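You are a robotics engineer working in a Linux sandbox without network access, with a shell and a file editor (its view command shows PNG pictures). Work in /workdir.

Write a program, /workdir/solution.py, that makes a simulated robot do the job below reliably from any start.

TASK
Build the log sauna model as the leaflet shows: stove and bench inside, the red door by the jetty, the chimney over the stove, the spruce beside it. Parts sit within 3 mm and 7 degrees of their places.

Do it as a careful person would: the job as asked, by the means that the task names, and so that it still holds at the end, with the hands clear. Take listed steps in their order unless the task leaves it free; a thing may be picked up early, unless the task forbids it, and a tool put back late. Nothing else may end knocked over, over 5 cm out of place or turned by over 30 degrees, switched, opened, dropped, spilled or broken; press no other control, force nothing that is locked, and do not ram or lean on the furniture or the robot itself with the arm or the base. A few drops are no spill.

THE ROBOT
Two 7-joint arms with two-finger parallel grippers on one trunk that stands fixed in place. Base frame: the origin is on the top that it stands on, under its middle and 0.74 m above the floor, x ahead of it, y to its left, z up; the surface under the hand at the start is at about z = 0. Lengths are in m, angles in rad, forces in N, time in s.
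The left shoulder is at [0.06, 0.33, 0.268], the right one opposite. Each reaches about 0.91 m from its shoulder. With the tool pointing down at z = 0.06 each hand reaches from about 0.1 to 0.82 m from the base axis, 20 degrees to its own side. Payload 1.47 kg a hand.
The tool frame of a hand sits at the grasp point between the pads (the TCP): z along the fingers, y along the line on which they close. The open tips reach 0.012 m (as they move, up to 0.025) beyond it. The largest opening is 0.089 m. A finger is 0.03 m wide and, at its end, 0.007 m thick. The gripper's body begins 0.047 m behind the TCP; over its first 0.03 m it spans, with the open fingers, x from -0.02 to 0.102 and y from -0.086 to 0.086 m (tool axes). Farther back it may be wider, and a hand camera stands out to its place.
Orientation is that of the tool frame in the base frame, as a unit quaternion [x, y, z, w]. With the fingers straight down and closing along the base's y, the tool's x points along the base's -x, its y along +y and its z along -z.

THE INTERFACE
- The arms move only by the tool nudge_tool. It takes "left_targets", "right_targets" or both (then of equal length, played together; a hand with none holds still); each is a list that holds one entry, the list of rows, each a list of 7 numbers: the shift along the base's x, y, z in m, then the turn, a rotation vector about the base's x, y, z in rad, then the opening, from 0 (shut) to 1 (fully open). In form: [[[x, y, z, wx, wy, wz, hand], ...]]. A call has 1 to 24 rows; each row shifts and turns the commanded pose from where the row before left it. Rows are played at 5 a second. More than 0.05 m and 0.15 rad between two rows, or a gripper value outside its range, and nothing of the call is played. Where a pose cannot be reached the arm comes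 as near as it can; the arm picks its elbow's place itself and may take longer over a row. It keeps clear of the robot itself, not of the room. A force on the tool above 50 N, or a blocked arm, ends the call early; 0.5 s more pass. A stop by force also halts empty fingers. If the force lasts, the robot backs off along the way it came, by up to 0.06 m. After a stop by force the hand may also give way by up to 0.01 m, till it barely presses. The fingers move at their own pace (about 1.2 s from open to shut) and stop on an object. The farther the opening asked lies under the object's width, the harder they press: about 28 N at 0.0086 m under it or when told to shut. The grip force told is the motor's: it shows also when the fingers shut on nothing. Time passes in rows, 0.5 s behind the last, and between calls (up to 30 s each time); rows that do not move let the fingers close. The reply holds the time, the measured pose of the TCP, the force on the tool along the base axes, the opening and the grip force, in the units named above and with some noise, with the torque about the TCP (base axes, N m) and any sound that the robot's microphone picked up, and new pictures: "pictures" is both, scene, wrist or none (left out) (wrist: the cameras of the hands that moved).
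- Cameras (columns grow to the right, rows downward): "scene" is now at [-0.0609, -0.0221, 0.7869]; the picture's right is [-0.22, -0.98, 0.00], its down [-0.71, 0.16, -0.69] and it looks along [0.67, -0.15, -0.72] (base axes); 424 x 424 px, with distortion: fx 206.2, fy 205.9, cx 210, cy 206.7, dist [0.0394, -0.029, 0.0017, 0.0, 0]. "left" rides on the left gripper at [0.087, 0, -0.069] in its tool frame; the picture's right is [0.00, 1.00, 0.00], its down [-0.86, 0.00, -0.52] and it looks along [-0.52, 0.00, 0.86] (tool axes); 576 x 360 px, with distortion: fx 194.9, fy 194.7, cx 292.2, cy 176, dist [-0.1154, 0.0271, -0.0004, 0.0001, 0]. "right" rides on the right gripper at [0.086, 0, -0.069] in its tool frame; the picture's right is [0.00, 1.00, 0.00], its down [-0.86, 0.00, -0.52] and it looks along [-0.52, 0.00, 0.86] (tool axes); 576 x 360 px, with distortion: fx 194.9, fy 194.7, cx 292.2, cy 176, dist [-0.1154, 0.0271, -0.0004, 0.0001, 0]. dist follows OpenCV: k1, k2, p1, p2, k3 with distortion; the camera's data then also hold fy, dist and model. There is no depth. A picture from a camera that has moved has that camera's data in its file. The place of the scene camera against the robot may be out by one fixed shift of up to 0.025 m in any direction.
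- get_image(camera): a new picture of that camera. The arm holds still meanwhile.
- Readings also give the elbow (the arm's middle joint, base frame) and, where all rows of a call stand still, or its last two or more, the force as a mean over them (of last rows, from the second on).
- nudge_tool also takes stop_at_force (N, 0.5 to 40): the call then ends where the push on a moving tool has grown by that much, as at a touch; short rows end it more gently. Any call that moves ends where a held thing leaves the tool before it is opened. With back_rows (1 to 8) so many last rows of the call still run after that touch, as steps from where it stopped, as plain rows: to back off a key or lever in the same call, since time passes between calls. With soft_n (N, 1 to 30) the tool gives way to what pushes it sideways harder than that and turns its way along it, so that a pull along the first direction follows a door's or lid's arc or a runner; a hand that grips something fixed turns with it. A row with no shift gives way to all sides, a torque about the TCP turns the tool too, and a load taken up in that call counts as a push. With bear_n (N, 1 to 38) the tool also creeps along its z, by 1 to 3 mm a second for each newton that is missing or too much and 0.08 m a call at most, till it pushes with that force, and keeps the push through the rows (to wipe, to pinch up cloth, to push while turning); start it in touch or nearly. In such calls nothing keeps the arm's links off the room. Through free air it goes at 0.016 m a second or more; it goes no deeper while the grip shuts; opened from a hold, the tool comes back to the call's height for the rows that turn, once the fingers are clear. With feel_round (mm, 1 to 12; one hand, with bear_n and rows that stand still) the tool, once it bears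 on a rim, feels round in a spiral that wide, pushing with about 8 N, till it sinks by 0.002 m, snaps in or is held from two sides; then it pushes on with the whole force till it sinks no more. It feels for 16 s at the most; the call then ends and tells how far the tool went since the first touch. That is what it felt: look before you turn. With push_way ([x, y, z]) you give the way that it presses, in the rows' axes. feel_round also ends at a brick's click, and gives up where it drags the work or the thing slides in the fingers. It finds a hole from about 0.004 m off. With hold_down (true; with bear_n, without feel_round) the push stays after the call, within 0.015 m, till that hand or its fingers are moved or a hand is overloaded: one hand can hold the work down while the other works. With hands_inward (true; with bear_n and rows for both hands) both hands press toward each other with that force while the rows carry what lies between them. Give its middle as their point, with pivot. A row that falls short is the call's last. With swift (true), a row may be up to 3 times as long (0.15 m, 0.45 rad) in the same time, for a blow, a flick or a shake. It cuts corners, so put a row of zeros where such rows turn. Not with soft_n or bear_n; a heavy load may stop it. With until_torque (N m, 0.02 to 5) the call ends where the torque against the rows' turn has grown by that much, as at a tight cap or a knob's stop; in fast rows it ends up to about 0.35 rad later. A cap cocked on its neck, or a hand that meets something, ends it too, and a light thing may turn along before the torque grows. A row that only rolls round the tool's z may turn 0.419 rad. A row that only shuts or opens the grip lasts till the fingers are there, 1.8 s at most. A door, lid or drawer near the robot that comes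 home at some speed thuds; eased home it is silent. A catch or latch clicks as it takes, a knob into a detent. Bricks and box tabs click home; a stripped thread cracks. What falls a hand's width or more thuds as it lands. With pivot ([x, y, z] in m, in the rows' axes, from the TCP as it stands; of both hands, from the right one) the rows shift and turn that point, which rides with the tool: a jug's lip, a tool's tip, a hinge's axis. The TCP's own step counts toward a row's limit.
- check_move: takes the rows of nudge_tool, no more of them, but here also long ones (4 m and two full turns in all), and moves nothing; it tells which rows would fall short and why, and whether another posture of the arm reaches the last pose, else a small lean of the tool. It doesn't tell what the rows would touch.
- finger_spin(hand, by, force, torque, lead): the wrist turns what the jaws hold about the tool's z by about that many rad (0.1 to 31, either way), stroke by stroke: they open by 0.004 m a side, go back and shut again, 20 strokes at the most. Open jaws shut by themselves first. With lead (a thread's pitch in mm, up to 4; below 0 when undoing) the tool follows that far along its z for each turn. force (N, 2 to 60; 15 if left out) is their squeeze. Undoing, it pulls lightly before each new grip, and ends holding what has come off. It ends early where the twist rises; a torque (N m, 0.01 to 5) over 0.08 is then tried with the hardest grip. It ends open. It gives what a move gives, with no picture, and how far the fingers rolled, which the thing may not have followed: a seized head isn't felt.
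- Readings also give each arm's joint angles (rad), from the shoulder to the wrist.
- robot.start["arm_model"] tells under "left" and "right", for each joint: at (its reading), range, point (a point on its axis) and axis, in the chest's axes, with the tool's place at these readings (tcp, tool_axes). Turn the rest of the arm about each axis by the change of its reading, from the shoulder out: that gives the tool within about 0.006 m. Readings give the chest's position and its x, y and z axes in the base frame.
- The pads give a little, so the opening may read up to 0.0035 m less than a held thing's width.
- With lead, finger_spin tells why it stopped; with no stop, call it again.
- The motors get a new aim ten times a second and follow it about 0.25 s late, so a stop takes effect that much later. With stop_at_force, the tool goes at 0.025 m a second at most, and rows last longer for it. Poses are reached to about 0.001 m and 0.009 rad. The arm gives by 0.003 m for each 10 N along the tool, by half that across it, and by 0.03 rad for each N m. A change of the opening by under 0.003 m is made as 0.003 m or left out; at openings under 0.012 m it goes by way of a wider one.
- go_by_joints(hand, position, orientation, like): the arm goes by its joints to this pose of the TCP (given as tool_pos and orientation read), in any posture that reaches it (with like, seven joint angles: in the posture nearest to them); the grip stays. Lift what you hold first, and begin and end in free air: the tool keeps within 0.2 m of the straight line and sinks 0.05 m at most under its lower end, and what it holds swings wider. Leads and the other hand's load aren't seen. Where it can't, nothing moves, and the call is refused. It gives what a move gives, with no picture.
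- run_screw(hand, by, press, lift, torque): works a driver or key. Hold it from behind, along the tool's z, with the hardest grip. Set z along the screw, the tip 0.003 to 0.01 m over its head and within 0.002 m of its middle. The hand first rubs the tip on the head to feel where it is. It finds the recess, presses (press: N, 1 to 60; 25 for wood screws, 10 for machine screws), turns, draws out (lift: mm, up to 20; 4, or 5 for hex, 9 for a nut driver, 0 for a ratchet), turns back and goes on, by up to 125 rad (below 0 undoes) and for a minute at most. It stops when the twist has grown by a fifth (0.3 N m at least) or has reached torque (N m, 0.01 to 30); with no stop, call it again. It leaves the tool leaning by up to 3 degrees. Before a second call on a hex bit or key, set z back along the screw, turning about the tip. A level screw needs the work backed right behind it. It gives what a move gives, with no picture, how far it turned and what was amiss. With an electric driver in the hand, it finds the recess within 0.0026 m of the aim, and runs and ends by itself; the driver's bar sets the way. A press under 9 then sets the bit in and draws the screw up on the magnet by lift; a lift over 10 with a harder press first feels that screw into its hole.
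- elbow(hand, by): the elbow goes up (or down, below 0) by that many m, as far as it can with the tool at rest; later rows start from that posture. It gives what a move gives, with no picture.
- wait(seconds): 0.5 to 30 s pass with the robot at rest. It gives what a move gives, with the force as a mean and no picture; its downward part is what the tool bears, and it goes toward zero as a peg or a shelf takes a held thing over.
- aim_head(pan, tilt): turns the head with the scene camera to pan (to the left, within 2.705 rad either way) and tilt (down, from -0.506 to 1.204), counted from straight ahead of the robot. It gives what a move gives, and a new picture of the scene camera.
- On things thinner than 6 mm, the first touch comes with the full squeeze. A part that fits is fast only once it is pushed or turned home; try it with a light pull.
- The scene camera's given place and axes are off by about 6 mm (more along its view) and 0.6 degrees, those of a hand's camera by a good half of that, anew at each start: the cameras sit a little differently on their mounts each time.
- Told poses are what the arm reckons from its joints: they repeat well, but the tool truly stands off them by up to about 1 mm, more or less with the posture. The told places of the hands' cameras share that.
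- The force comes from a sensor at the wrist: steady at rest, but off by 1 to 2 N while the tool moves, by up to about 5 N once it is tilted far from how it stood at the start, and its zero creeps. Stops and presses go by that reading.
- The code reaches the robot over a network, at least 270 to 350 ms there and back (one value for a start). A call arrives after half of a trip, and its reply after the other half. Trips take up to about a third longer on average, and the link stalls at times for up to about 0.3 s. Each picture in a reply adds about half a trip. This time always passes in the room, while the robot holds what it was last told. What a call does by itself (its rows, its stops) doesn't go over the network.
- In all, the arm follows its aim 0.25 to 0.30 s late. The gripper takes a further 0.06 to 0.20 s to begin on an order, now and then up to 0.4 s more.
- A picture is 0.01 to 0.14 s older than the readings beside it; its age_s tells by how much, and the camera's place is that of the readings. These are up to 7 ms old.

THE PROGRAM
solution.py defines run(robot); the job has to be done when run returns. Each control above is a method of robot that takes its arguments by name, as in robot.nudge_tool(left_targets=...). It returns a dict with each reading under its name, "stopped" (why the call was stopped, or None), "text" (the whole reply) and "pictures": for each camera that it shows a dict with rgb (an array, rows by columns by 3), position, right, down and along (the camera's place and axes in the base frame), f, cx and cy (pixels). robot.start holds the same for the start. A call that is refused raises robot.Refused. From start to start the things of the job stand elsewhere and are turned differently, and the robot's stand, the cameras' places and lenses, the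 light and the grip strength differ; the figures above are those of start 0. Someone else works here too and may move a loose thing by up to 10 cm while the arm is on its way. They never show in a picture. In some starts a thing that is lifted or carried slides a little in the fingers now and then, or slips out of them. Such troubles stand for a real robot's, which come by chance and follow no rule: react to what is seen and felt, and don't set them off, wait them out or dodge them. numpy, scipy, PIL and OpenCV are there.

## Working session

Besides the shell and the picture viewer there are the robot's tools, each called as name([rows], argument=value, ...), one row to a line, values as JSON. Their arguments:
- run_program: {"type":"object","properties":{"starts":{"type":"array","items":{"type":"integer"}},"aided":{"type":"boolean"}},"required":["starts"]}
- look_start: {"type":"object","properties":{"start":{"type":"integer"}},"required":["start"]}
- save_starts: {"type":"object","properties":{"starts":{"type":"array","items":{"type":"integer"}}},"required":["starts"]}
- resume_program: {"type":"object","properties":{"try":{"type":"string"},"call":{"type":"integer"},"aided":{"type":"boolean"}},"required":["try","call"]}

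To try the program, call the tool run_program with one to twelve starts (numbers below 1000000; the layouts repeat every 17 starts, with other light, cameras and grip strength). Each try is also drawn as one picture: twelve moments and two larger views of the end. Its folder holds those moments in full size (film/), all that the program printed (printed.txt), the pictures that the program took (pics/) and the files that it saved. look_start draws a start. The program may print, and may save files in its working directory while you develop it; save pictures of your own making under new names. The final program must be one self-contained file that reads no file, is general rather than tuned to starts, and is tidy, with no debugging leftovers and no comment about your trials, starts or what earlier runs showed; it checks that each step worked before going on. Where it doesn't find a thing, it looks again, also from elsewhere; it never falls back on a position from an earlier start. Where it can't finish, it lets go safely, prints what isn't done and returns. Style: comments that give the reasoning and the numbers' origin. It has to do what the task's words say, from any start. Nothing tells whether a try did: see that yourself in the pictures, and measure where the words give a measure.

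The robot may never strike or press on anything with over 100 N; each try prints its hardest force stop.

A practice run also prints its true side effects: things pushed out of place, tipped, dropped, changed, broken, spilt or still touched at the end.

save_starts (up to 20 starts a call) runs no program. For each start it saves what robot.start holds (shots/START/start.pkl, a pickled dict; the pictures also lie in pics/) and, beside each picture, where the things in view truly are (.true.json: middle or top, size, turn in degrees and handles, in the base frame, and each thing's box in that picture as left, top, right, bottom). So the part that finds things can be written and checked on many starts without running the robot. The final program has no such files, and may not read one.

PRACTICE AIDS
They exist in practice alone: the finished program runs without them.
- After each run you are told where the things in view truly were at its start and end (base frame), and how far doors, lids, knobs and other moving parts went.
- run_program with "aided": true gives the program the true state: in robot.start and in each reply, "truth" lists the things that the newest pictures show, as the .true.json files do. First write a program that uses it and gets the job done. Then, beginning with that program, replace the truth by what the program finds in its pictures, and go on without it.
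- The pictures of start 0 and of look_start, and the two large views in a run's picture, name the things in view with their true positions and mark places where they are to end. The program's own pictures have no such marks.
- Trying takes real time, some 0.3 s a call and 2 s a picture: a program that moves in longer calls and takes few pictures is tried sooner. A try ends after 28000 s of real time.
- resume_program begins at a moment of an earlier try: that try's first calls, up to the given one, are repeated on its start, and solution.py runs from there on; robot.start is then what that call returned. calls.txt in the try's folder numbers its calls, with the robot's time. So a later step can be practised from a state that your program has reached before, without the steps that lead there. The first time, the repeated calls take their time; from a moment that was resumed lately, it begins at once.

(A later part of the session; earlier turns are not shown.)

```bash
cd /workdir && cat src/55_plan.py
```

```text
# ---------------------------------------------------------------------------
# Grips, and chains of them that take a part from where it lies to its place
# ---------------------------------------------------------------------------

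# Ways to come at a part or to leave it: the play of each jaw and the room outside it (mm), and a cost.
JAW_PLAYS = ((7, 4, 0.0), (4, 3, 0.6), (2.5, 2, 1.5), (1.5, 1, 4.0))
# A plan that is under way is not given up for the last millimetre: the hand stops at a touch.
LAST_PLAYS = (*JAW_PLAYS, (1.5, 0, 8.0))
HANDOVER_PLAY = 6 * MM
LEAFLET_OFF = pose(-0.07 * Z)       # from the grip on the leaflet to where the hand is clear of it
HOVER = 0.045           # the hand stops this far above a grip or a place, to look
# Costs count a slant of 40 degrees as 1. On that scale:
REGRIP_COST, HANDOVER_COST, LEAFLET_COST = 6.0, 12.0, 8.0


class Grips(SimpleNamespace):
    """A table of grips on a part: the tool's pose in the part's frame, the width between the jaws,
    a cost, and a number shared by the grips that come from one direction to one stretch of the part."""

    def __getitem__(self, chosen):
        return Grips(**{name: column[chosen] for name, column in vars(self).items()})

    def best_by_direction(self, costs, count):
        order = np.lexsort((costs, self.direction))
        rank = np.arange(len(order)) - np.searchsorted(self.direction[order], self.direction[order])
        return order[(rank < count) & np.isfinite(costs[order])]


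@functools.cache
def all_grips(kind):
    shape, rows = kind.shape, []
    steps = np.arange(-shape.radius, shape.radius, MM)
    for number, axis in enumerate(kind.grip_axes):
        start = -Z if abs(axis[2]) < 0.5 else X
        cells = shape.middle + np.reshape(steps[:, None, None] * start + steps[:, None] * np.cross(axis, start), (-1, 3))
        enter, leave = shape.crossings(cells, np.tile(axis, (len(cells), 1)))
        hit = enter < leave
        near, far = np.where(hit, enter, np.inf).min(1), np.where(hit, leave, -np.inf).max(1)
        cells, near, far = cells[hit.any(1)] - shape.middle, near[hit.any(1)], far[hit.any(1)]
        for step in range(24):
            way = turn(*axis * step * 15 * DEG) @ start
            side = np.cross(axis, way)
            x, z = cells @ side, cells @ way
            for aside in np.arange(-4, 5) * (10 * MM if np.ptp(x) > 0.06 else 5 * MM):
                lane, wider_lane = np.abs(x - aside) < 16 * MM, np.abs(x - aside) < 18 * MM
                for tip in (z[lane].min() + np.array([6, 9, 12, 16, 21, 28, 36, 45]) * MM if lane.any() else ()):
                    between, about = lane & (z < tip), wider_lane & (z < tip + 2 * MM)
                    low, high = near[between].min(), far[between].max()
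                    # The jaws must meet faces or ridges. On a slope they would squeeze the part out.
                    if max(low - near[about].min(), far[about].max() - high) > 0.4 * MM or tip > z[lane].max() + 3 * MM:
                        continue
                    touched = between & (z > tip - 38 * MM) & (near < low + 0.6 * MM) & (far > high - 0.6 * MM)
                    if touched.sum() < 12 or high - low > 0.06:
                        continue
                    lever = length(cells[touched].mean(0) * [1, 1, 0.5])
                    cost = 30 / np.sqrt(touched.sum() + 20) + (lever / 0.03) ** 2 + abs(aside) / 0.05
                    tcp = shape.middle + aside * side + (low + high) / 2 * axis + (tip - fingertip(high - low)) * way
                    stretch = 1 + np.sign(aside) * (abs(aside) > 0.025)
                    rows += [(pose(tcp, np.transpose([flip * side, flip * axis, way])), high - low, cost,
                              int(150 * number + 6 * step + 2 * stretch + (flip > 0))) for flip in (1, -1)]
    return Grips(**dict(zip(("tool", "width", "cost", "direction"), map(np.array, zip(*rows)))))


@functools.lru_cache(maxsize=40)
def own_relief(kind, up):
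    """The part alone, with this direction of it upward and its middle at the origin, and its pose there."""
    place = pose(rotation=turn_onto(up, UP)) @ pose(-kind.shape.middle)
    return Relief([Thing(kind, place)], around((0, 0), 0.14), floor=-1.0), place


def room_for_hand(kind, grips, place, relief, plays_to_try=JAW_PLAYS):
    """For grips on a part in this pose: the cost of the widest play that the
    surroundings and the part itself leave the jaws (inf: none), and that play."""
    own, own_place = own_relief(kind, tuple(place[2, :3].round(2)))
    costs, plays = np.full(len(grips.tool), np.inf), np.zeros(len(grips.tool))
    tools, own_tools = ((T @ grips.tool).astype(np.float32) for T in (place, own_place))
    widths = np.round(grips.width / MM) * MM
    # Slanted by more than 70 degrees, the hand's body meets the table before the fingers get anywhere.
    worth_trying = tools[:, 2, 2] < -np.cos(70 * DEG)
    for width in np.unique(widths[worth_trying]):
        for play, room, cost in plays_to_try:
            left = np.flatnonzero(worth_trying & (widths == width) & np.isinf(costs))
            opening = width + 2 * play * MM
            pads, rest = hand_points(opening)
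            # The tips come forward as the jaws close.
            over_ground = 2 * MM + max(fingertip(width) - fingertip(opening), 0)
            for frames, ground, points, margin, least in (
                    (tools, relief, pads, room, over_ground), (own_tools, own, pads, int(play > 3), 0),
                    (tools, relief, rest, room + 3, 5 * MM), (own_tools, own, rest, 3, 2 * MM)):
                left = left[ground.headroom(apply(frames[left], points), margin) > (least if room else least / 3)]
            # A part that sits a little askew in the fingers swings the hand's body out by much more.
            cramped = relief.headroom(apply(tools[left], rest), 13) < 12 * MM
            costs[left], plays[left] = cost + 1.5 * cramped, play * MM
    return costs, plays


def posture_costs(chain, tools, relief):
    """How awkward it is for an arm to come down onto these poses (inf: it cannot)."""
    costs = np.full(len(tools), np.inf)
    near = np.flatnonzero(length(apply(tools, [[0, 0, -0.22]])[:, 0] - chain.shoulder) < 0.78)
    if len(near):
        joints, reaches = chain.solve(tools[near])
        near, joints = near[reaches], joints[reaches]
    if len(near):
        above, reaches = chain.solve(shifted(tools[near], HOVER * UP), joints)
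        clear = relief.arm_headroom(chain, joints)
        to_ends = np.minimum(joints - chain.low, chain.high - joints)
        slant = np.arccos(np.clip(-tools[near, 2, 2], -1, 1))
        cost = ((slant / (40 * DEG)) ** 2 + (np.maximum(1 - to_ends / 0.3, 0) ** 2).sum(1)
                + np.maximum(1 - clear / 0.02, 0) * 3 + np.maximum(np.abs(above - joints).max(1) - 0.25, 0) * 5)
        costs[near] = np.where(reaches & (clear > 0), cost + chain.distrust(joints), np.inf)
    return costs


def access_costs(kind, grips, places, relief, arms):
    """What it costs to take a part from each pose, or to leave it there: by pose, arm and grip."""
    costs = np.full((len(places), len(arms), len(grips.tool)), np.inf, np.float32)
    room = np.array([room_for_hand(kind, grips, place, relief)[0] for place in places]).reshape(costs.shape[::2])
    where, which = np.nonzero(np.isfinite(room))
    for k, arm in enumerate(arms):
        for some in np.array_split(np.arange(len(where)), len(where) // 2000 + 1):
            i, j = where[some], which[some]
            costs[i, k, j] = room[i, j] + arm.reluctance + posture_costs(arm.chain, places[i] @ grips.tool[j], relief)
    return costs


def cheapest(costs):
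    return np.unravel_index(costs.argmin(), costs.shape)


def resting_poses(kind, relief, arms):
    """Poses in which a part may be set down on the way: on roomy, flat spots within easy reach."""
    pitch = 4 * MM
    spots = np.dstack(np.meshgrid(np.arange(0.25, 0.85, pitch), np.arange(-1.0, 0.9, pitch)))
    ground = relief.under(spots, 2)
    flat = (cv2.dilate(ground, None) - cv2.erode(ground, None) < MM) & (np.abs(ground - TRAY_HEIGHT / 2) < 6 * MM)
    room = cv2.distanceTransform(flat.astype(np.uint8), cv2.DIST_L2, 5) * pitch
    # The arms are most agile about 0.52 m from their shoulders.
    strains = [np.abs(length(spots - arm.chain.shoulder[:2]) - 0.52) for arm in arms]
    poses = []
    for strain in strains + [np.max(strains, 0)]:
        best = cheapest(np.where(room > 0.025, 0.3 * strain - np.minimum(room, 0.08), np.inf))
        room[length(spots - spots[best]) < 0.05] = 0
        for down in kind.downs:
            poses.extend(kind.resting(down, *spots[best], np.arange(12) * 30 * DEG, ground[best]))
    points = apply(np.array(poses), kind.shape.skin(8 * MM))
    level = relief.under(points, 7).max(1) - relief.under(points).min(1) < MM
    return np.array(poses)[level]


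def room_between_hands(first, second):
    """How near two hands with these grips get to each other, as the one comes and the other goes."""
    room = np.inf
    for holder, mover in ((first, second), (second, first)):
        points = np.vstack(hand_points(mover.width + 2 * HANDOVER_PLAY))[::3]
        points = np.vstack([points - back * Z for back in (0, 0.015, 0.03)])
        room = min(room, hand_shape(holder.width).depths(apply(inverse(holder.tool) @ mover.tool, points)).min())
    return room


def meeting_pose(arms, grips, relief):
    """The part's pose in the air in which two arms hold it best with these grips, and its cost."""
    random = np.random.default_rng(0)
    places = pose(random.uniform([0.42, -0.15, 0.2], [0.6, 0.15, 0.3], (4000, 3)), Rotation.random(4000, 0).as_matrix())
    tools = [places @ grip.tool for grip in grips]
    # Each hand comes from its own side and rather from above.
    inward = (tools[0] - tools[1])[:, :3, 2] @ unit(arms[1].chain.shoulder - arms[0].chain.shoulder)
    fit = (inward > 0.9) & (np.maximum(tools[0][:, 2, 2], tools[1][:, 2, 2]) < -0.2)
    costs = np.where(fit, 0, np.inf)
    for arm, tool, grip in zip(arms, tools, grips):
        for back in (0, 0.1):
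            fit = np.isfinite(costs)
            stand = tool[fit] @ pose(-back * Z)
            room = relief.headroom(apply(stand, hand_points(grip.width)[1]), 20)
            costs[fit] += np.where(room > 0.03, posture_costs(arm.chain, stand, relief) / 2, np.inf)
    return places[costs.argmin()], costs.min()


class Move(SimpleNamespace):
    """The next move of a part: an arm takes it (in this frame, one of its symmetries) with a grip,
    perhaps hands it over, and sets it down in a pose, which is final or not. The cost is that of the whole way."""
    handover = drag = None


def plan_direct(part, grips, goals, to_goals, relief, arms):
    totals = access_costs(part.kind, grips, part.pose[None], relief, arms) + grips.cost + to_goals
    goal, arm, grip = best = cheapest(totals)
    return Move(cost=totals[best], part=part, frame=np.eye(4), arm=arms[arm], grip=grips[grip],
                place=goals[goal], final=True)


def plan_detour(part, grips, goals, to_goals, relief, arms):
    """The best way with up to three stops, or with a handover, to turn the part over or to change arms."""
    kind = part.kind
    from_here = access_costs(kind, grips, part.pose @ kind.symmetries, relief, arms)
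    chosen = np.unique(np.concatenate([grips.best_by_direction(grips.cost + costs, 2)
                                       for costs in (0, *from_here.min(0), *to_goals.min(0))]))
    grips, from_here = grips[chosen], from_here[..., chosen]
    rests = resting_poses(kind, relief, arms)
    places = np.concatenate([goals, rests])
    access = np.concatenate([to_goals[..., chosen], access_costs(kind, grips, rests, relief, arms)])
    # Backward from the goal: the cost of finishing from each pose, and from each grip.
    from_place = np.where(np.arange(len(places)) < len(goals), 0, np.inf)
    for _ in range(4):
        onward = access + from_place[:, None, None]
        from_place[len(goals):] = REGRIP_COST + (access + grips.cost + onward.min(0)).min((1, 2))[len(goals):]
    taking, finishing = from_here.min(0) + grips.cost, onward.min(0)

    def move(cost, first, last):
        place = onward[:, last[0], last[1]].argmin()
        return Move(cost=cost, part=part, frame=kind.symmetries[from_here[:, first[0], first[1]].argmin()],
                    arm=arms[first[0]], grip=grips[first[1]], place=places[place], final=place < len(goals))

    best = move((taking + finishing).min(), *[cheapest(taking + finishing)] * 2)
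    # The hands' bodies need the two grips to come from well apart.
    apart = grips.tool[:, :3, 2] @ grips.tool[:, :3, 2].T < np.cos(75 * DEG)
    for giver, taker in itertools.permutations(range(2)):
        totals = np.where(apart, HANDOVER_COST + taking[giver][:, None] + grips.cost + finishing[taker], np.inf)
        for first, second in zip(*np.unravel_index(np.argsort(totals, None)[:1500], totals.shape)):
            if totals[first, second] > best.cost - 1.5 or np.isinf(totals[first, second]):
                break
            room = room_between_hands(grips[first], grips[second])
            total = totals[first, second] + (max(0.015 - room, 0) / 0.005) ** 2
            if room > 4 * MM and total < best.cost - 1.5:
                meeting, cost = meeting_pose((arms[giver], arms[taker]), (grips[first], grips[second]), relief)
                if total + cost / 2 < best.cost:
                    best = move(total + cost / 2, (giver, first), (taker, second))
                    best.handover = SimpleNamespace(arm=arms[taker], grip=grips[second], place=meeting)
    return best


def pressing_pose(part, places, relief, arms):
    """The cost, the arm and the tool's pose (in the part's frame) for a shut hand to press on
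    the part's top, near its centre of weight, and to stay on it through these poses of the part."""
    alone, centre = Relief([part]), apply(part.pose, part.shape.balance)
    spots = centre + MM * np.array([(0, 0, 0)] + [(*p, 0) for r in (5, 9) for p in circle(r, 8)])
    spots[:, 2] = alone.under(spots)
    spots = spots[spots[:, 2] > spots[:, 2].max() - MM]
    spot, yaw, pitch = (grid.ravel() for grid in np.meshgrid(
        np.arange(len(spots)), np.arange(24) * 15 * DEG, np.arange(-6, 7) * 10 * DEG))
    # A slanted hand bears on an edge of its tips.
    tools = hand_pose(spots[spot], yaw, pitch) @ pose(np.outer(np.sign(pitch), 0.016 * X) - fingertip(0) * Z)
    tools, choices = inverse(part.pose) @ tools, []
    for arm in arms:
        costs = arm.reluctance + length((spots[spot] - centre)[:, :2]) / (5 * MM)
        for place in places:
            left = np.flatnonzero(np.isfinite(costs))
            pads, rest = (apply(place @ tools[left], points) for points in hand_points(0))
            clear = (relief.headroom(pads, 3) > 2 * MM) & (relief.headroom(rest, 6) > 6 * MM)
            costs[left] += np.where(clear, posture_costs(arm.chain, place @ tools[left], relief), np.inf) / len(places)
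        choices.append((costs.min(), arm, tools[costs.argmin()]))
    return min(choices, key=lambda choice: choice[0])


def plan_drag(part, relief, arms):
    """A way over level ground to where the jaws can get at a part that lies hemmed in or too far out."""
    kind, middle = part.kind, pose(part.middle)
    steps = np.stack(np.meshgrid(np.arange(-25, 26), np.arange(-25, 26), np.arange(-7, 8), indexing="ij"), -1)
    twists = np.zeros((steps[..., 0].size, 6))
    twists[:, [0, 1, 5]] = steps.reshape(-1, 3) * [8 * MM, 8 * MM, 9 * DEG]
    places = (twisted(middle, twists) @ inverse(middle) @ part.pose).reshape(*steps.shape[:3], 4, 4)
    # The part may brush past things: its outline is taken 3 mm smaller. Its middle has to stay borne.
    points = part.shape.skin(8 * MM)
    points = points - 3 * MM * np.sign(points - part.shape.middle) * (np.abs(points - part.shape.middle) > 3 * MM)
    ground = relief.under(part.middle[None])[0]
    free = np.array([relief.under(apply(row, points)).max(-1) < ground + 5 * MM for row in places])
    free &= relief.under(apply(places, 0.7 * (points[::10] - part.shape.middle) + part.shape.middle)).min(-1) > ground - MM
    here = (steps == 0).all(-1)
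    distance = np.where(here, 0, np.inf)
    for _ in range(45):
        distance = np.where(free | here, np.minimum(distance, minimum_filter(distance, 3) + 1), np.inf)
    cells = np.random.default_rng(0).permutation(np.argwhere(np.isfinite(distance)))[:150]
    grips = all_grips(kind)
    grips = grips[np.isfinite(room_for_hand(kind, grips, part.pose, Relief([], floor=ground))[0])]
    grips = grips[grips.best_by_direction(grips.cost, 3)]
    access = access_costs(kind, grips, places[tuple(cells.T)], relief, arms).min(1) + grips.cost
    # The place is to allow several good grips, not just one.
    costs = np.sort(access, 1)[:, :8].mean(1) + 0.15 * distance[tuple(cells.T)]
    for k in np.argsort(costs)[:min(np.isfinite(costs).sum(), 20)]:
        way = [cells[k]]
        while distance[tuple(way[0])]:
            before = np.argwhere((np.abs(steps - steps[tuple(way[0])]).max(-1) == 1) & (distance < distance[tuple(way[0])]))
            way.insert(0, before[length(steps[tuple(before.T)]).argmin()])
        way = places[tuple(np.transpose(way))]
        cost, arm, tool = pressing_pose(part, way[np.linspace(0, len(way) - 1, 4).astype(int)], relief, arms)
        if np.isfinite(cost):
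            return Move(cost=cost + costs[k], part=part, arm=arm, drag=SimpleNamespace(tool=tool, way=way))
    return Move(cost=np.inf)


def plan(parts, goal, relief_without, arms, whim=0.0):
    """The next move that brings one of these like parts to the goal at the least cost (inf: there is none).
    The grips' costs are changed at random by up to whim, so that a grip that has failed gives way to another."""
    kind = parts[0].kind
    goals, grips = goal @ kind.symmetries, all_grips(kind)[:]
    grips.cost = grips.cost + np.random.default_rng(int(10 * whim)).uniform(0, whim, 2000)[grips.direction]
    to_goals = access_costs(kind, grips, goals, relief_without(*parts), arms)
    best = Move(cost=np.inf)
    for planner, good_enough in ((plan_direct, 4.0), (plan_detour, 4.0 + REGRIP_COST)):
        for part in parts:
            if best.cost > good_enough + whim:
                best = min(best, planner(part, grips, goals, to_goals, relief_without(part), arms), key=lambda m: m.cost)
    return best


def way_aside(leaflet):
    """Poses that take the leaflet out from under the right upper arm, which cannot sink past its top edge to
    reach far things. It is swung back about its left end, away from the parts, and pushed to the right."""
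    end = apply(leaflet.pose, [0, 0.211, 0])
    swung = pose(end, turn(z=-10 * DEG)) @ pose([0, -0.211, 0])
    # Its left corner keeps just behind the line on which it stood, where no part can lie.
    along = turn(z=-3 * DEG) @ leaflet.pose[:3, 1]
    # With that corner at y = -0.525 it is clear of the right arm and still within the left arm's reach.
    return np.array([leaflet.pose, swung, shifted(swung, min(-0.525 - end[1], 0) * along)])


def leaflet_grip(way, relief, arm):
    """The cost, the tool's pose (in the leaflet's frame) and the first posture for holding its left edge through
    these poses. The hand lies about level, camera down, with its wrist bent away from the right shoulder."""
    up_slope, dip, swivel = (grid.ravel() for grid in np.meshgrid((0.14, 0.16, 0.18), (0, 0.15), (0.35, 0.7)))
    tools = LEAFLET_FACE @ pose(np.outer(up_slope, Z) + [-0.002, 0.211, 0], turn(x=dip) @ np.transpose([-Z, X, -Y]))
    joints = np.tile([0.9, 0.9, 0, 1.5, 2.3, 0.8, -0.3], (len(tools), 1))
    joints[:, 2], costs, postures = swivel, 0, []
    for stands in (way[0] @ tools @ LEAFLET_OFF, *(way[:, None] @ tools), way[-1] @ tools @ LEAFLET_OFF):
        joints, reaches = arm.chain.solve(stands, joints)
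        room = np.minimum(relief.headroom(apply(stands, np.vstack(hand_points(0.05))), 6), relief.arm_headroom(arm.chain, joints))
        # A wrist that stands straight cannot follow rows in all directions.
        cost = 0.3 / np.abs(joints[:, 5]) + 0.02 / room + arm.chain.distrust(joints)
        costs = costs + np.where(reaches & (room > 0), cost, np.inf)
        postures.append(joints)
    return costs.min(), tools[costs.argmin()], postures[0][[costs.argmin()]]
```

```bash
cd /workdir && cat src/70_workshop.py
```

```text
# ---------------------------------------------------------------------------
# What lies where, and the looking that keeps this true
# ---------------------------------------------------------------------------

STEPS = building_steps()
KIT = [kind for kind, _ in STEPS]
LOGS = (DOOR_LOG, LONG_LOG)         # alike but for the red patch
MOVED_AT_MOST = 0.13                # someone may move a thing by 0.1 m
SURE_SUPPORT = 0.4                  # true poses get more than this in close pictures


def obstacle(solid):
    return Thing(Kind("obstacle", Shape([solid])), np.eye(4))


def redness(log, views):
    """From 1 where the pictures show a door's patch on the log to -1 where they show wood there."""
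    door, votes = Thing(DOOR_LOG, log.pose), [0.0] * 5
    for view in views:
        patch = np.isin(painted(view, door), np.flatnonzero(door.shape.colours == "red")) & view.open_pixels
        votes.extend((view.likeness("red") - view.likeness("wood"))[patch])
    return np.mean(votes)


class Workshop:
    def __init__(self, robot):
        self.arms = self.right, self.left = Arm(robot, "right"), Arm(robot, "left")
        self.plinth = None
        self.leaflet = None
        self.fixtures = []      # the table, the leaflet and the trays
        self.loose = []
        self.built = []         # these have .step, their number in STEPS, and .seat, their pose on the plinth
        self.unseen = []        # obstacles that stand for what has not been looked at
        self.sweeps = 0
        self.troubles = 0       # met in the present step; the more, the more choices are left to chance
        self.surveyed = self.stock_taken = False

    @property
    def things(self):
        return self.fixtures + [self.plinth] * (self.plinth is not None) + self.built + self.loose

    def relief(self, *without):
        return Relief([thing for thing in self.things + self.unseen if thing not in without], floor=-0.02)

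    def search(self, views, *without):
        """A search in these pictures that knows all the other things that they may show."""
        return Search(views, [thing for thing in self.things if thing not in without and any(
            length(thing.middle - view.pose[:3, 3]) < thing.shape.radius + 0.4 for view in views)])

    def go(self, arm, goal, like=None):
        """Take an arm to a pose, with the other one out of its way."""
        relief = self.relief()
        for other in self.arms:
            if other is not arm:
                other.park(relief)
        arm.travel(goal, relief, like)

    def look_down(self, arm, x, y, z, pitch):
        """A wide picture from about there, or from as near to it as the arm gets with ease."""
        way = np.array([x, y]) - arm.chain.shoulder[:2]
        nearer, higher = (grid.ravel() for grid in np.meshgrid(np.arange(6) * 0.04, (0, 0.04, 0.08)))
        spots = arm.chain.shoulder[:2] + np.outer(min(length(way), 0.68) - nearer, unit(way))
        tools = hand_pose(np.c_[spots, z + higher], np.arctan2(way[1], way[0]) / 2, pitch)
        arm.open_for_looking()
        self.go(arm, tools[np.argmin(posture_costs(arm.chain, tools, self.relief()) + (nearer + higher) / 0.015)])
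        view = arm.look()
        if arm.camera.white is None:
            arm.camera.balance(view)
        return view

    def look_at(self, point, distance, earlier=(), arm=None):
        """A picture of a point from about that far beyond the fingers, from another side than the earlier ones."""
        relief, choices = self.relief(), []
        yaw, lean, extra = (grid.ravel() for grid in np.meshgrid(np.arange(16) * np.pi / 8, (0, 0.3, 0.6, 0.9),
                                                                 (0, 0.03, 0.06, 0.1, 0.16, 0.25)))
        for viewer in [arm] if arm else self.arms:
            outward = unit((point - viewer.chain.shoulder) * [1, 1, 0])
            tools = (pose(point, turn(*np.outer(np.cross(outward, UP), lean))) @ hand_pose(np.zeros(3), yaw)
                     @ pose(np.outer(distance + extra, -Z) - 0.025 * X))
            eyes = (tools @ CAMERA_MOUNT)[:, :3, 3]
            costs = posture_costs(viewer.chain, tools, relief) + extra / 0.04 + viewer.reluctance
            costs += np.random.default_rng(self.troubles).uniform(0, self.troubles, len(costs))
            for view in earlier:
                costs += 6 * np.exp(-(length(unit(eyes - point) - unit(view.pose[:3, 3] - point)) / 0.5) ** 2)
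            sight = np.linspace(eyes, point + 0.04 * unit(eyes - point), 30, axis=1)
            costs[relief.headroom(sight, 4) < 0] += 5
            outline = np.vstack([viewer.outline(), *hand_points(FULL_OPENING)])
            costs[relief.headroom(apply(tools, outline), 12) < 0.025] = np.inf
            choices.append((costs.min(), viewer, tools[costs.argmin()]))
        cost, arm, tool = min(choices, key=lambda choice: choice[0])
        if np.isinf(cost):
            raise Trouble("no place to look from")
        if len(choices) > 1:
            self.calibrate(arm)
        arm.open_for_looking()
        self.go(arm, tool)
        return arm.look()

    def calibrate(self, arm):
        """Find how the camera sits on the hand, from pictures of the plinth taken from three sides and
        from afar. That the plinth lies flat on the table fixes the rest."""
        if arm.calibrated:
            return
        views = [self.look_down(arm, 0.52, self.plinth.middle[1] + 0.6 * arm.chain.shoulder[1], 0.33, 0.15)]
        for _ in range(3):
            views.append(self.look_at(self.plinth.middle, 0.13, views[1:], arm))
        model = self.model()
        for reaches in ((12, 10, 8, 6, 4), (4, 3, 3, 2, 2, 1.5, 1.5)):
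            agreed = refine({model: doubt(10, 0.001, 0.01, 3)}, views, self.fixtures + self.loose, arm.camera, reaches)
        arm.calibrated = agreed[model] > 0.5
        if not arm.calibrated:
            arm.camera.correction = np.eye(4)
            self.find_plinth()
            raise Trouble("the plinth was not where it had been seen")
        self.move_plinth(model.pose)

    def model(self):
        """The plinth with what is built on it, as one thing."""
        solids = [Solid(apply(part.seat, solid.corners) / MM, solid.colour)
                  for part in self.built for solid in part.shape.solids]
        return Thing(Kind("model", Shape(PLINTH.shape.solids + solids, 3 * MM)) if solids else PLINTH, self.plinth.pose)

    def move_plinth(self, place):
        self.plinth.pose = place
        for part in self.built:
            part.pose = place @ part.seat

    def find_plinth(self):
        kind, views = self.model().kind if self.built else PLINTH, []
        holding = [arm for arm in self.arms if arm.load]
        for y in (-0.15, -0.42, -0.7, 0.15, 0.45):
            arm = holding[0] if holding else self.right if y < 0 else self.left
            views.append(self.look_down(arm, 0.52, y, 0.33, 0.15))
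            found = Search(views).find([kind], ((0.35, 0.7), (-0.8, 0.6)), 0.3) if len(views) > 1 else []
            if found:
                self.plinth = Thing(PLINTH, found[0].pose)
                return self.move_plinth(found[0].pose)
        raise Trouble("the plinth is not to be seen")

    def sweep(self):
        """Overlapping pictures of the work area, each time from other places."""
        views, shift = [], (0.0, 0.06, -0.03, 0.03)[self.sweeps % 4]
        for k, y in enumerate(self.plinth.middle[1] + shift + np.arange(-0.5, 0.45, 0.115), self.sweeps):
            arm = self.right if y < 0.17 else self.left
            self.calibrate(arm)
            # In turn straight down on the far row, and back toward the leaflet's foot.
            views.append(self.look_down(arm, *((0.45, y, 0.19, 0.0) if k % 2 else (0.56, y, 0.21, 0.4))))
        self.sweeps += 1
        return views

    def survey(self):
        """Find the plinth, then the large things, then the parts."""
        # Till they have been seen: a leaflet anywhere in front of the robot, and parts all over the table.
        any_leaflet = obstacle(prism([(160, 0), (160, 265), (195, 265), (350, 0)], -750, 450, "white", axis=1))
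        self.unseen = [any_leaflet, obstacle(box(300, 800, -1100, 900, 0, 90, "white"))]
        self.find_plinth()
        views, y = self.sweep(), self.plinth.middle[1]
        search = Search(views, [self.plinth] + self.built)
        table = search.find_table(self.plinth.middle)
        leaflet = search.find([LEAFLET], ((0.15, 0.35), (y - 0.35, y + 0.25)))
        self.leaflet = leaflet[0] if leaflet else None
        trays = search.find([NARROW_TRAY], ((0.42, 0.65), (y, y + 0.45))) + search.find([WIDE_TRAY], ((0.42, 0.65), (y - 0.5, y)))
        for tray in trays:
            # Its rim is 4 mm wide, and the rim's one edge is easily taken for the other.
            starts = shifted(tray.pose, 4 * MM * np.array(list(itertools.product((0, -1, 1), (0, -1, 1), [0]))))
            best_fit(tray, starts, doubt(2, 0.001, 0.001, 1), search.nearest_views(tray))
        self.fixtures, self.loose = [table] + leaflet + trays, []
        # Other things stand beyond the work area.
        self.unseen = [any_leaflet] * (not leaflet) + [obstacle(box(100, 850, y / MM + 560, 1000, 0, 150, "white"))]
        self.find_missing(views)
        self.surveyed, self.stock_taken = True, False

    def find_leaflet(self):
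        middle = self.leaflet.middle
        views = [self.look_down(self.right, 0.47, middle[1] + aside, 0.22, 0.0) for aside in (0.15, -0.05)]
        found = self.search(views, self.leaflet).find([LEAFLET], around(middle, MOVED_AT_MOST))
        if not found:
            self.surveyed = False
            raise Trouble("the leaflet is not where it should be")
        self.leaflet.pose = found[0].pose

    def missing(self):
        """The kinds of the parts whose places are not known; all logs for the side walls count as long ones."""
        kinds = [LONG_LOG if kind in LOGS else kind for kind in KIT]
        for part in self.loose + self.built + [arm.load for arm in self.arms if arm.load]:
            kinds.remove(LONG_LOG if part.kind in LOGS else part.kind)
        return kinds

    def find_missing(self, views):
        y = self.plinth.middle[1]
        search, area = self.search(views), ((0.27, 0.77), (y - 0.6, y + 0.5))
        # Large things first: a piece of a long log looks like a short one, and the roof's shadow like the stove.
        for group, least in (([ROOF], LEAST_SUPPORT), ([LONG_LOG], 0.5), ([LONG_LOG, GABLE, SHORT_LOG, BENCH], LEAST_SUPPORT),
                             ([SPRUCE], LEAST_SUPPORT), ([CHIMNEY], LEAST_SUPPORT), ([STOVE], LEAST_SUPPORT)):
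            for part in search.find([kind for kind in self.missing() if kind in group], area, least):
                self.note(part, search.nearest_views(part))

    def tell_doors(self):
        """The reddest of the loose logs are the door's."""
        doors = KIT.count(DOOR_LOG) - sum(part.kind is DOOR_LOG for part in self.built)
        for log in sorted((part for part in self.loose if part.kind in LOGS), key=lambda log: -log.redness):
            log.kind = DOOR_LOG if doors > 0 and log.redness > -0.3 else LONG_LOG
            doors -= log.kind is DOOR_LOG

    def steps_open(self):
        return [step for step in range(len(STEPS)) if all(part.step != step for part in self.built)]

    def seats_near(self, part):
        """The poses within 10 mm of a part in which it would fill a place on the plinth."""
        seats = [self.plinth.pose @ STEPS[step][1] @ part.kind.symmetries for step in self.steps_open() if KIT[step] is part.kind]
        middle = pose(part.shape.middle)
        return [seat for seat in itertools.chain(*seats) if np.less(gap(seat @ middle, part.pose @ middle), (0.01, 0.3)).all()]

    def confirm(self, part, views):
        """Fit a loose part to close pictures, and tell whether they bear it out."""
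        before, seats = part.pose, self.seats_near(part)
        if seats:
            # Among its likes its colour tells nothing: 0.7 of its edges then count as SURE_SUPPORT does elsewhere.
            part.support = best_fit(part, [before, *seats], doubt(1, 0.5, 1, 2), views, self.things) - 0.3 * part.kind.clarity
        else:
            search = self.search(views, part)
            part.pose = shifted(before, -np.clip(search.afloat(part), -2 * MM, 2 * MM) * UP)
            part.support = search.support(part)
        if part.support < SURE_SUPPORT * part.kind.clarity:
            part.pose = before
            return False
        if part.kind in LOGS:
            part.redness = redness(part, views)
            self.tell_doors()
        return True

    def examine(self, part, views=()):
        """Settle a doubtful part by close pictures from three sides. If it is not there, look round about."""
        views, middle = list(views), part.middle
        part.examined += 1
        while len(views) < 3:
            views.append(self.look_at(middle, 0.06 + 0.4 * part.shape.radius, views))
        self.confirm(part, views)
        self.loose.remove(part)
        least = (SURE_SUPPORT - 0.1) * part.kind.clarity
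        found = self.search(views).find([part.kind], around(middle, 0.025), least)
        best = max([part, *found], key=lambda thing: thing.support)
        if best.support < least:
            return self.find_near(part.kind, middle, views)
        best.examined = part.examined
        self.note(best, views)

    def find_near(self, kind, point, views=()):
        """Look for a part that has been moved from that point, or has fallen there."""
        views = list(views)
        for _ in range(max(2, 3 - len(views))):
            views.append(self.look_at(point, 0.15, views[-2:]))
        for part in self.search(views).find([kind], around(point, MOVED_AT_MOST), (SURE_SUPPORT - 0.15) * kind.clarity):
            self.note(part, views)
        self.stock_taken = False

    def note(self, part, views):
        self.loose.append(part)
        if part.kind in LOGS:
            part.redness = redness(part, views)
            self.tell_doors()

    def take_stock(self):
        """Look again, also from elsewhere, till every part is known beyond doubt."""
        for sweeps_left in (2, 1, 0):
            for _ in range(2):
                for part in [part for part in self.loose if part.support < GOOD_SUPPORT and not part.examined]:
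                    self.examine(part)
            if not (self.missing() and sweeps_left):
                break
            self.find_missing(self.sweep())
        self.stock_taken = True
```

```bash
cd /workdir && cat src/80_job.py
```

```text
# ---------------------------------------------------------------------------
# Building
# ---------------------------------------------------------------------------

SOCKETED = (STOVE, BENCH, SPRUCE, CHIMNEY)      # on a socket's rim these stop 8 mm high
SURE_EDGES = 0.55       # true poses have about 0.9 of their edges borne out in close pictures
MOST_MOVES = 16         # for one step, with all that may go wrong in it
MOST_SEARCHES = 4       # of the whole table, for a part that stays lost


def squared_up(place, grip):
    """A part's pose in the tool once the jaws have shut: they centre it and turn it to lie flat on them."""
    turned = turn_onto(place[:3, :3] @ grip.tool[:3, 1], Y) @ place[:3, :3]
    pinched = apply(place, grip.tool[:3, 3]) * [1, 0, 1]
    return pose(pinched - turned @ grip.tool[:3, 3], turned)


def present_grip(arm):
    return Grips(tool=inverse(arm.load.pose)[None], width=np.array([arm.load.width]))


def see_foot(spruce, view):
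    """Turn a held spruce about its trunk so that its foot matches the picture; the round crown tells nothing of that."""
    angles, crown = np.arange(-44, 45, 2) * DEG, Thing(SPRUCE_CROWN, spruce.pose, held=True)
    feet = [Thing(SPRUCE_FOOT, spruce.pose @ pose(rotation=turn(z=angle)), held=True) for angle in angles]
    agreed = np.array([refine({foot: doubt(0.3, 0.3, 0.1, 0.1)}, [view], [crown], reaches=(1.5, 1.5))[foot] for foot in feet])
    # A square looks alike each quarter turn, so the peak's middle is found on a circle of four times the angle.
    weights = np.maximum(agreed - 0.8 * agreed.max(), 0)
    peak = weights @ np.exp(4j * angles)
    print("   foot", round(agreed.max(), 2), round(np.median(agreed), 2), round(abs(peak) / (weights.sum() + 1e-9), 2), round(np.angle(peak) / 4 / DEG, 1))  # DEBUG
    if agreed.max() > max(0.55, np.median(agreed) + 0.2) and abs(peak) > 0.9 * weights.sum():
        spruce.pose = spruce.pose @ pose(rotation=turn(z=np.angle(peak) / 4))


def see_load(arm, view):
    """Find how the part sits in the fingers by now. Between flat pads it can only slide along them,
    which it does the way that is or was downward, and turn about the line of closing."""
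    part, doubts = arm.load, np.array([0.7 * MM, 0.3 * MM, 0.7 * MM, 0.5 * DEG, 0.7 * DEG, 0.5 * DEG])
    before, down = part.pose, unit(-arm.pose[2, :3] * [1, 0, 1])
    ways = [down] + [part.down] * bool(down @ part.down < 0.95)
    slides = MM * np.vstack([0 * X, 2.5 * X, -2.5 * X] + [np.outer((-2.5, 2.5, 5, 7.5, 10), way) for way in ways])
    # A fit that differs from the last one has to be clearly better.
    agreed = best_fit(part, shifted(before, slides), doubts, [view], handicaps=0.04 * slides.any(1) + 3 * length(slides))
    if agreed < max(0.6, 0.75 * part.kind.clarity):
        angles, shifts = (grid.ravel() for grid in np.meshgrid(np.array([0, -3, 3, -6, 6, -10, 10, -15, 15]) * DEG, (0, -2, 2)))
        pinch = pose((fingertip(arm.opening) - 8 * MM) * Z)
        starts = pinch @ pose(np.outer(shifts * MM, X), turn(y=angles)) @ inverse(pinch) @ part.pose
        agreed = best_fit(part, starts, doubts * 1.5, [view], handicaps=0.05 * (shifts != 0) + 0.08 * (angles != 0))
    part.down = down
    if part.kind is SPRUCE:
        see_foot(part, view)
        agreed = best_fit(part, [part.pose], doubts, [view])
    print("   load", round(agreed, 2), (twist_between(before, part.pose) * 1000).round(1), round(arm.opening * 1000, 1))  # DEBUG
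    if agreed < SURE_EDGES * part.kind.clarity:
        part.astray = True
        raise Trouble(f"the {part.kind.name} sits in the fingers in no way that can be made out")


class Builder(Workshop):
    way_back = None         # while the leaflet stands aside: the poses that lead back to its place
    lost = 0                # searches in a row that have not found the part that comes next

    def hover(self, arm, tool):
        """Go to a pose over this one, with the hand and its load 20 mm above all that stands near."""
        room = self.relief().headroom(apply(tool, arm.outline()), 8)
        self.go(arm, shifted(tool, max(HOVER, 0.02 - room) * UP))

    def reach_for(self, arm, part, tool):
        """Hover over a loose part with the tool (in the part's frame), and see that it is still there."""
        arm.open_to(FULL_OPENING)
        self.hover(arm, part.pose @ tool)
        view = arm.look()
        # What has twice been made out from three sides counts for more than one poor picture.
        if not self.confirm(part, [view]) and part.examined < 2:
            self.examine(part, [view])
            raise Trouble(f"the {part.kind.name} did not show where it had been seen")

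    def shut_on(self, arm, grip):
        """Shut the jaws and tell whether they hold what they should. The pads give by up to 3.5 mm."""
        arm.open_to(0)
        return -4 * MM < arm.opening - grip.width < 2 * MM

    def hold(self, arm, part, place, grip):
        """Note that the arm now holds the part, which was in that pose."""
        part.pose, part.held = squared_up(inverse(arm.pose) @ place, grip), True
        part.width, part.down, part.astray, arm.load = grip.width, unit(-arm.pose[2, :3] * [1, 0, 1]), False, part

    def take(self, move):
        arm, part, grip, kind = move.arm, move.part, move.grip, move.part.kind
        part.pose = part.pose @ move.frame
        self.reach_for(arm, part, grip.tool)
        (cost,), (play,) = room_for_hand(kind, grip[None], part.pose, self.relief(part))
        if part.kind is not kind or np.isinf(cost):
            raise Trouble(f"seen closely, the {kind.name} needs another plan")
        arm.open_to(grip.width + 2 * play)
        if arm.approach(part.pose @ grip.tool, (0.03, 0.015)) > 2 * MM or not self.shut_on(arm, grip):
            arm.open_to(grip.width + 2 * play)
            arm.rise(HOVER)
            self.examine(part)
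            raise Trouble(f"the fingers did not get hold of the {kind.name}")
        self.loose.remove(part)
        self.hold(arm, part, part.pose, grip)
        arm.rise(HOVER)
        see_load(arm, arm.look())

    def drag(self, move):
        """Press on a part with the shut fingers, whose pads hold better than the table does, and slide it."""
        arm, part, tool, way = move.arm, move.part, move.drag.tool, move.drag.way
        self.reach_for(arm, part, tool)
        arm.open_to(0)
        start = part.pose @ tool
        short = arm.approach(start, (0.03, 0.012), beyond=4 * MM)
        if abs(short) < 3 * MM:
            tools = np.array([start, *way[1:] @ tool])
            # 2.5 mm deeper than the first touch makes about 5 N.
            tools[:, 2, 3] = arm.pose[2, 3] - 2.5 * MM
            arm.slide(*tools, step=5 * MM, touch=15)
            part.pose = shifted(arm.pose @ inverse(tool), (2.5 * MM - short) * UP)
        arm.rise(HOVER)
        self.examine(part)

    def hand_over(self, giver, handover):
        part, taker, grip = giver.load, handover.arm, handover.grip
        self.go(giver, handover.place @ inverse(part.pose))
        see_load(giver, giver.look())
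        if room_between_hands(present_grip(giver)[0], grip) < 2 * MM:
            raise Trouble(f"the {part.kind.name} has slid too far in the fingers to be handed over")
        offered = Thing(part.kind, giver.pose @ part.pose)
        hand = Thing(Kind("hand", hand_shape(giver.opening)), giver.pose)
        taker.open_to(grip.width + 2 * HANDOVER_PLAY)
        taker.travel(offered.pose @ grip.tool @ pose(-0.1 * Z), Relief(self.things + [offered, hand], floor=-0.02))
        try:
            taker.slide(offered.pose @ grip.tool @ pose(-0.05 * Z), step=0.01, touch=4)
            # The two arms reckon their places a millimetre or two apart, so the taker looks for itself.
            agreed = refine({offered: doubt(2, 2, 0.5, 0.5)}, [taker.look()], [hand])[offered]
            print("   offered", round(agreed, 2), (twist_between(giver.pose @ part.pose, offered.pose) * 1000).round(1))  # DEBUG
            tool = offered.pose @ grip.tool
            if (agreed < SURE_EDGES * part.kind.clarity or taker.approach(tool, (0.03, 0.015), -tool[:3, 2]) > 2 * MM
                    or not self.shut_on(taker, grip)):
                raise Trouble(f"the {taker.side} hand did not get hold of the {part.kind.name}")
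            giver.load = None
            self.hold(taker, part, offered.pose, grip)
        finally:
            leaver, stayer = (giver, taker) if taker.load else (taker, giver)
            if leaver.asked_opening == 0:
                leaver.open_to(leaver.opening + 2 * HANDOVER_PLAY)
            leaver.slide(leaver.pose @ pose(-0.05 * Z), leaver.pose @ pose(-0.11 * Z), step=0.01)
            leaver.park(Relief(self.things + [Thing(Kind("hand", hand_shape(stayer.opening)), stayer.pose), offered],
                               floor=-0.02))

    def slide_leaflet(self, way):
        """Take the leaflet by its left edge and slide it over the table through these poses."""
        arm, way = self.left, np.array([self.leaflet.pose, *way])
        cost, tool, posture = leaflet_grip(way, self.relief(self.leaflet), arm)
        if np.isinf(cost):
            raise Trouble("the leaflet cannot be got hold of")
        arm.open_to(0.05)
        self.go(arm, way[0] @ tool @ LEAFLET_OFF, posture)
        try:
            if not arm.slide(way[0] @ tool, step=0.01, touch=4):
                arm.open_to(0)
                arm.slide(*way[1:] @ tool, step=0.01, touch=15)
                x, y, _ = (arm.pose @ inverse(tool))[:3, 3]
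                self.leaflet.pose = pose([x, y, 0], way[-1, :3, :3])
        finally:
            arm.open_to(0.05)
            arm.slide(arm.pose @ LEAFLET_OFF, step=0.01)
        self.find_leaflet()

    def set_leaflet_aside(self):
        self.find_leaflet()
        way = way_aside(self.leaflet)
        self.way_back = way[-2::-1]
        self.slide_leaflet(way[1:])

    def put_leaflet_back(self):
        self.find_leaflet()
        self.slide_leaflet(self.way_back)
        distance, angle = gap(self.leaflet.pose, self.way_back[-1])
        print("   leaflet back", round(distance * 1000), round(angle / DEG, 1))  # DEBUG
        if distance < 0.02 and angle < 5 * DEG:
            self.way_back = None

    def see_plinth(self, views):
        """Fit the plinth to close pictures; if it has been moved, look for it."""
        plinth = Thing(PLINTH, self.plinth.pose)
        others = self.fixtures + self.built + self.loose + [arm.load for arm in self.arms if arm.load]
        starts = shifted(plinth.pose, np.array([(0, 0, 0)] + [(*p, 0) for p in circle(3 * MM, 8)]))
        agreed = best_fit(plinth, starts, doubt(1.5, 0.001, 0.01, 0.5), views, others, handicaps=[0] + [0.03] * 8)
        if agreed < 0.7:
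            pushed = Thing(PLINTH, plinth.pose)
            refine({pushed: doubt(5, 0.001, 0.01, 2)}, views, others, reaches=(10, 8, 6, 4, 3))
            agreed = best_fit(plinth, [plinth.pose, pushed.pose], doubt(1.5, 0.001, 0.01, 0.5), views, others, [0, 0.05])
        print("   plinth", round(agreed, 2), (twist_between(self.plinth.pose, plinth.pose) * 1000).round(1))  # DEBUG
        if agreed < SURE_EDGES:
            self.find_plinth()
            raise Trouble("the plinth was not where it had been seen")
        self.move_plinth(plinth.pose)

    def put(self, arm, place, final):
        """Lower the load into its seat on the plinth (final), or onto a spot from which it will be taken again."""
        part, seat = arm.load, inverse(self.plinth.pose) @ place
        self.hover(arm, place @ inverse(part.pose))
        # Chamfers lead a part in from about 1.4 mm off. If it stops on a rim, the next tries go round the aim.
        # The spruce's foot also jams if it is turned by over 2 degrees.
        aims, shorts = [(0, 0, 0)] + [(x, y, 0) for x, y in circle(1.3 * MM, 4)], []
        aims += [(0, 0, yaw * DEG) for yaw in (4, -4, 8, -8) if part.kind is SPRUCE]
        for x, y, yaw in aims if final else aims[:1]:
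            view = arm.look()
            see_load(arm, view)
            if final:
                self.see_plinth([view])
                place = self.plinth.pose @ seat
            relief, tool = self.relief(), twisted(place, [x, y, 0, 0, 0, yaw]) @ inverse(part.pose)
            (cost,), (play,) = room_for_hand(part.kind, present_grip(arm), place, relief, LAST_PLAYS)
            if np.isinf(cost + posture_costs(arm.chain, tool[None], relief)[0]):
                raise Trouble(f"there is no room for the hand as it holds the {part.kind.name} now")
            short = arm.approach(tool, (0.035, 0.02, 0.016), beyond=(1.5 if final else 6) * MM)
            print("   short", round(short * 1000, 1), (twist_between(tool, arm.pose) * 1000).round(1), arm.force)  # DEBUG
            if short < -4.5 * MM:
                x, y, _ = apply(place, part.shape.middle) / MM
                self.unseen.append(obstacle(box(x - 40, x + 40, y - 40, y + 40, 0, 25, "white")))
                arm.rise(HOVER)
                raise Trouble(f"there is nothing under the {part.kind.name} where it was to be set down")
            # A log that rides on a chamfer stops 2 mm high or more, and not twice at one height.
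            sure = short < 1.8 * MM or part.kind in SOCKETED or not final or np.isclose(shorts, short, atol=0.4 * MM).any()
            if sure and short < 4 * MM:
                return self.let_go(arm, play)
            shorts.append(short)
            arm.rise(HOVER - short if short < 0.03 else 0.015)
        part.astray = not final
        raise Trouble(f"the {part.kind.name} does not go down into its place")

    def let_go(self, arm, play):
        """Leave the load where it is, and see that it has stayed there."""
        part, arm.load = arm.load, None
        part.pose, part.held, part.examined = arm.pose @ part.pose, False, 0
        self.loose.append(part)
        arm.open_to(part.width + 2 * play)
        arm.rise(HOVER)
        arm.open_to(FULL_OPENING)
        view = arm.look()
        before = part.pose  # DEBUG
        agreed = best_fit(part, [part.pose, *self.seats_near(part)], doubt(1.5, 0.5, 1, 2), [view], self.things)
        print("   let go", round(agreed, 2), (twist_between(before, part.pose) * 1000).round(1))  # DEBUG
        part.support = agreed
        if agreed < 0.7 * part.kind.clarity:
            self.examine(part, [view])

    def unload(self, arm, goal=None):
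        """Go on with a part that a trouble has left in the hand: to the goal if that can be, else to a free spot."""
        part, relief = arm.load, self.relief()
        if arm.empty:
            arm.load = None
            self.find_near(part.kind, arm.pose[:3, 3] * [1, 1, 0])
            self.take_stock()
            return self.inspect()
        places = resting_poses(part.kind, relief, [arm])
        costs = REGRIP_COST + 3 * (places[:, 2, 2] < 0.9)
        if goal is not None and not part.astray:
            places = np.concatenate([places, goal @ part.kind.symmetries])
            costs = np.r_[costs, np.zeros(len(part.kind.symmetries))]
        totals = costs + access_costs(part.kind, present_grip(arm), places, relief, [arm]).ravel()
        if np.isfinite(totals.min()) and not part.astray:
            return self.put(arm, places[totals.argmin()], costs[totals.argmin()] == 0)
        # With no telling how it hangs, it is lowered till it touches.
        spot = apply(places[0], part.shape.middle)
        self.go(arm, hand_pose([*spot[:2], 0.05 + part.shape.radius], 0))
        arm.approach(hand_pose([*spot[:2], 0.02], 0), ())
        self.let_go(arm, 0.015)

    def seated(self, part, step):
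        """Whether the part is in that step's place, well within the task's 3 mm and 7 degrees."""
        kind, seat = STEPS[step]
        middle = pose(kind.shape.middle)
        distances, angles = gap(part.pose @ kind.symmetries @ middle, self.plinth.pose @ seat @ middle)
        return part.kind is kind and ((distances < 2.5 * MM) & (angles < 4 * DEG)).any()

    def steps_left(self):
        """The steps still to do, after counting as built the loose parts that are seen in their places."""
        for step, part in itertools.product(self.steps_open(), self.loose):
            if step in self.steps_open() and self.seated(part, step):
                part.step, part.seat = step, inverse(self.plinth.pose) @ part.pose
                self.loose.remove(part)
                self.built.append(part)
        return self.steps_open()

    def inspect(self):
        """See that the parts put in last are still in their places; those that are not count as loose."""
        views = []
        for _ in range(2):
            views.append(self.look_at(self.plinth.middle + 0.05 * UP, 0.14, views))
        self.see_plinth(views)
        # Parts further down are locked in by these, or hidden under the roof.
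        under_roof = max((part.step for part in self.built if part.kind is ROOF), default=0)
        for part in [part for part in self.built[-3:] if part.step >= under_roof]:
            agreed = best_fit(part, [part.pose], doubt(1.5, 0.5, 1, 2), views, self.things)
            print("   inspect", part.kind.name, round(agreed, 2), (twist_between(self.plinth.pose @ part.seat, part.pose) * 1000).round(1))  # DEBUG
            if agreed < SURE_EDGES * part.kind.clarity or not self.seated(part, part.step):
                self.built.remove(part)
                self.loose.append(part)
                self.examine(part)

    def helped_by_leaflet(self, planner, cost):
        """Whether the planner does much better than this cost with the leaflet set aside."""
        if cost < LEAFLET_COST + 4 or not self.leaflet or self.way_back is not None:
            return False
        way = way_aside(self.leaflet)
        if np.isinf(leaflet_grip(way, self.relief(self.leaflet), self.left)[0]):
            return False
        self.leaflet.pose = way[-1]
        cost_aside = planner().cost
        self.leaflet.pose = way[0]
        return cost_aside + LEAFLET_COST < cost

    def advance(self, step):
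        """Make the next move toward that step's end."""
        kind, seat = STEPS[step]
        for arm in self.arms:
            if arm.load:
                return self.unload(arm, self.plinth.pose @ seat if self.troubles % 2 and arm.load.kind is kind else None)
        if not self.surveyed:
            self.survey()
        if not self.stock_taken:
            self.take_stock()
        parts = [part for part in self.loose if part.kind is kind]
        if not parts:
            self.lost += 1
            self.stock_taken, self.surveyed = False, self.lost != 2
            raise Trouble(f"no {kind.name} is to be seen")
        self.lost = 0
        # One that has come to lie on the plinth is in the way, and goes first.
        parts = [part for part in parts if part.lies_on(self.plinth)] or parts
        whim = 0.5 * max(self.troubles - 1, 0)
        for planner in (lambda: plan(parts, self.plinth.pose @ seat, self.relief, self.arms, whim),
                        lambda: plan_drag(parts[0], self.relief(parts[0]), self.arms)):
            move = planner()
            if self.helped_by_leaflet(planner, move.cost):
                return self.set_leaflet_aside()
            if np.isfinite(move.cost):
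                return self.carry_out(move)
        self.examine(parts[0])
        raise Trouble(f"the hands cannot get at the {kind.name}")

    def carry_out(self, move):
        arms = [move.arm] + ([move.handover.arm] if move.handover else [])
        if not all(arm.calibrated for arm in arms):
            return self.calibrate(min(arms, key=lambda arm: arm.calibrated))
        if move.drag:
            return self.drag(move)
        self.take(move)
        if move.handover:
            self.hand_over(move.arm, move.handover)
        self.put(arms[-1], move.place, move.final)

    def build(self):
        """Take the steps in their order, and tell which are left undone."""
        moves, troubles, inspected = [0] * (len(STEPS) + 1), [0] * (len(STEPS) + 1), False
        while self.steps_left() or not inspected:
            step = min(self.steps_left(), default=len(STEPS))
            if moves[step] == MOST_MOVES or self.lost == MOST_SEARCHES:
                break
            moves[step] += 1
            self.troubles, inspected = troubles[step], False
            try:
                if step < len(STEPS):
                    self.advance(step)
                elif self.way_back is not None:
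                    self.put_leaflet_back()
                else:
                    self.inspect()
                    inspected = True
            except Exception as trouble:    # a sum that fails on odd pictures is met like any other trouble
                print(f"Trying again, since {trouble}.")
                troubles[step] += 1
                # So much trouble means that things are not where they are thought to be.
                self.surveyed &= troubles[step] % 5 > 0
        return self.steps_left()

    def withdraw(self):
        """Set down whatever is still held, put the leaflet back and take the hands clear."""
        for self.troubles in range(5):
            try:
                for arm in self.arms:
                    if arm.load:
                        self.unload(arm)
                if self.way_back is not None and self.troubles < 2:
                    self.put_leaflet_back()
                for arm in self.arms:
                    arm.park(self.relief())
                return
            except Exception as trouble:
                print(f"Trying again, since {trouble}.")


def run(robot):
    builder = Builder(robot)
    undone = builder.build()
    builder.withdraw()
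    print("Not in place: " + ", ".join(KIT[step].name for step in undone) if undone else "The sauna is built.")
```

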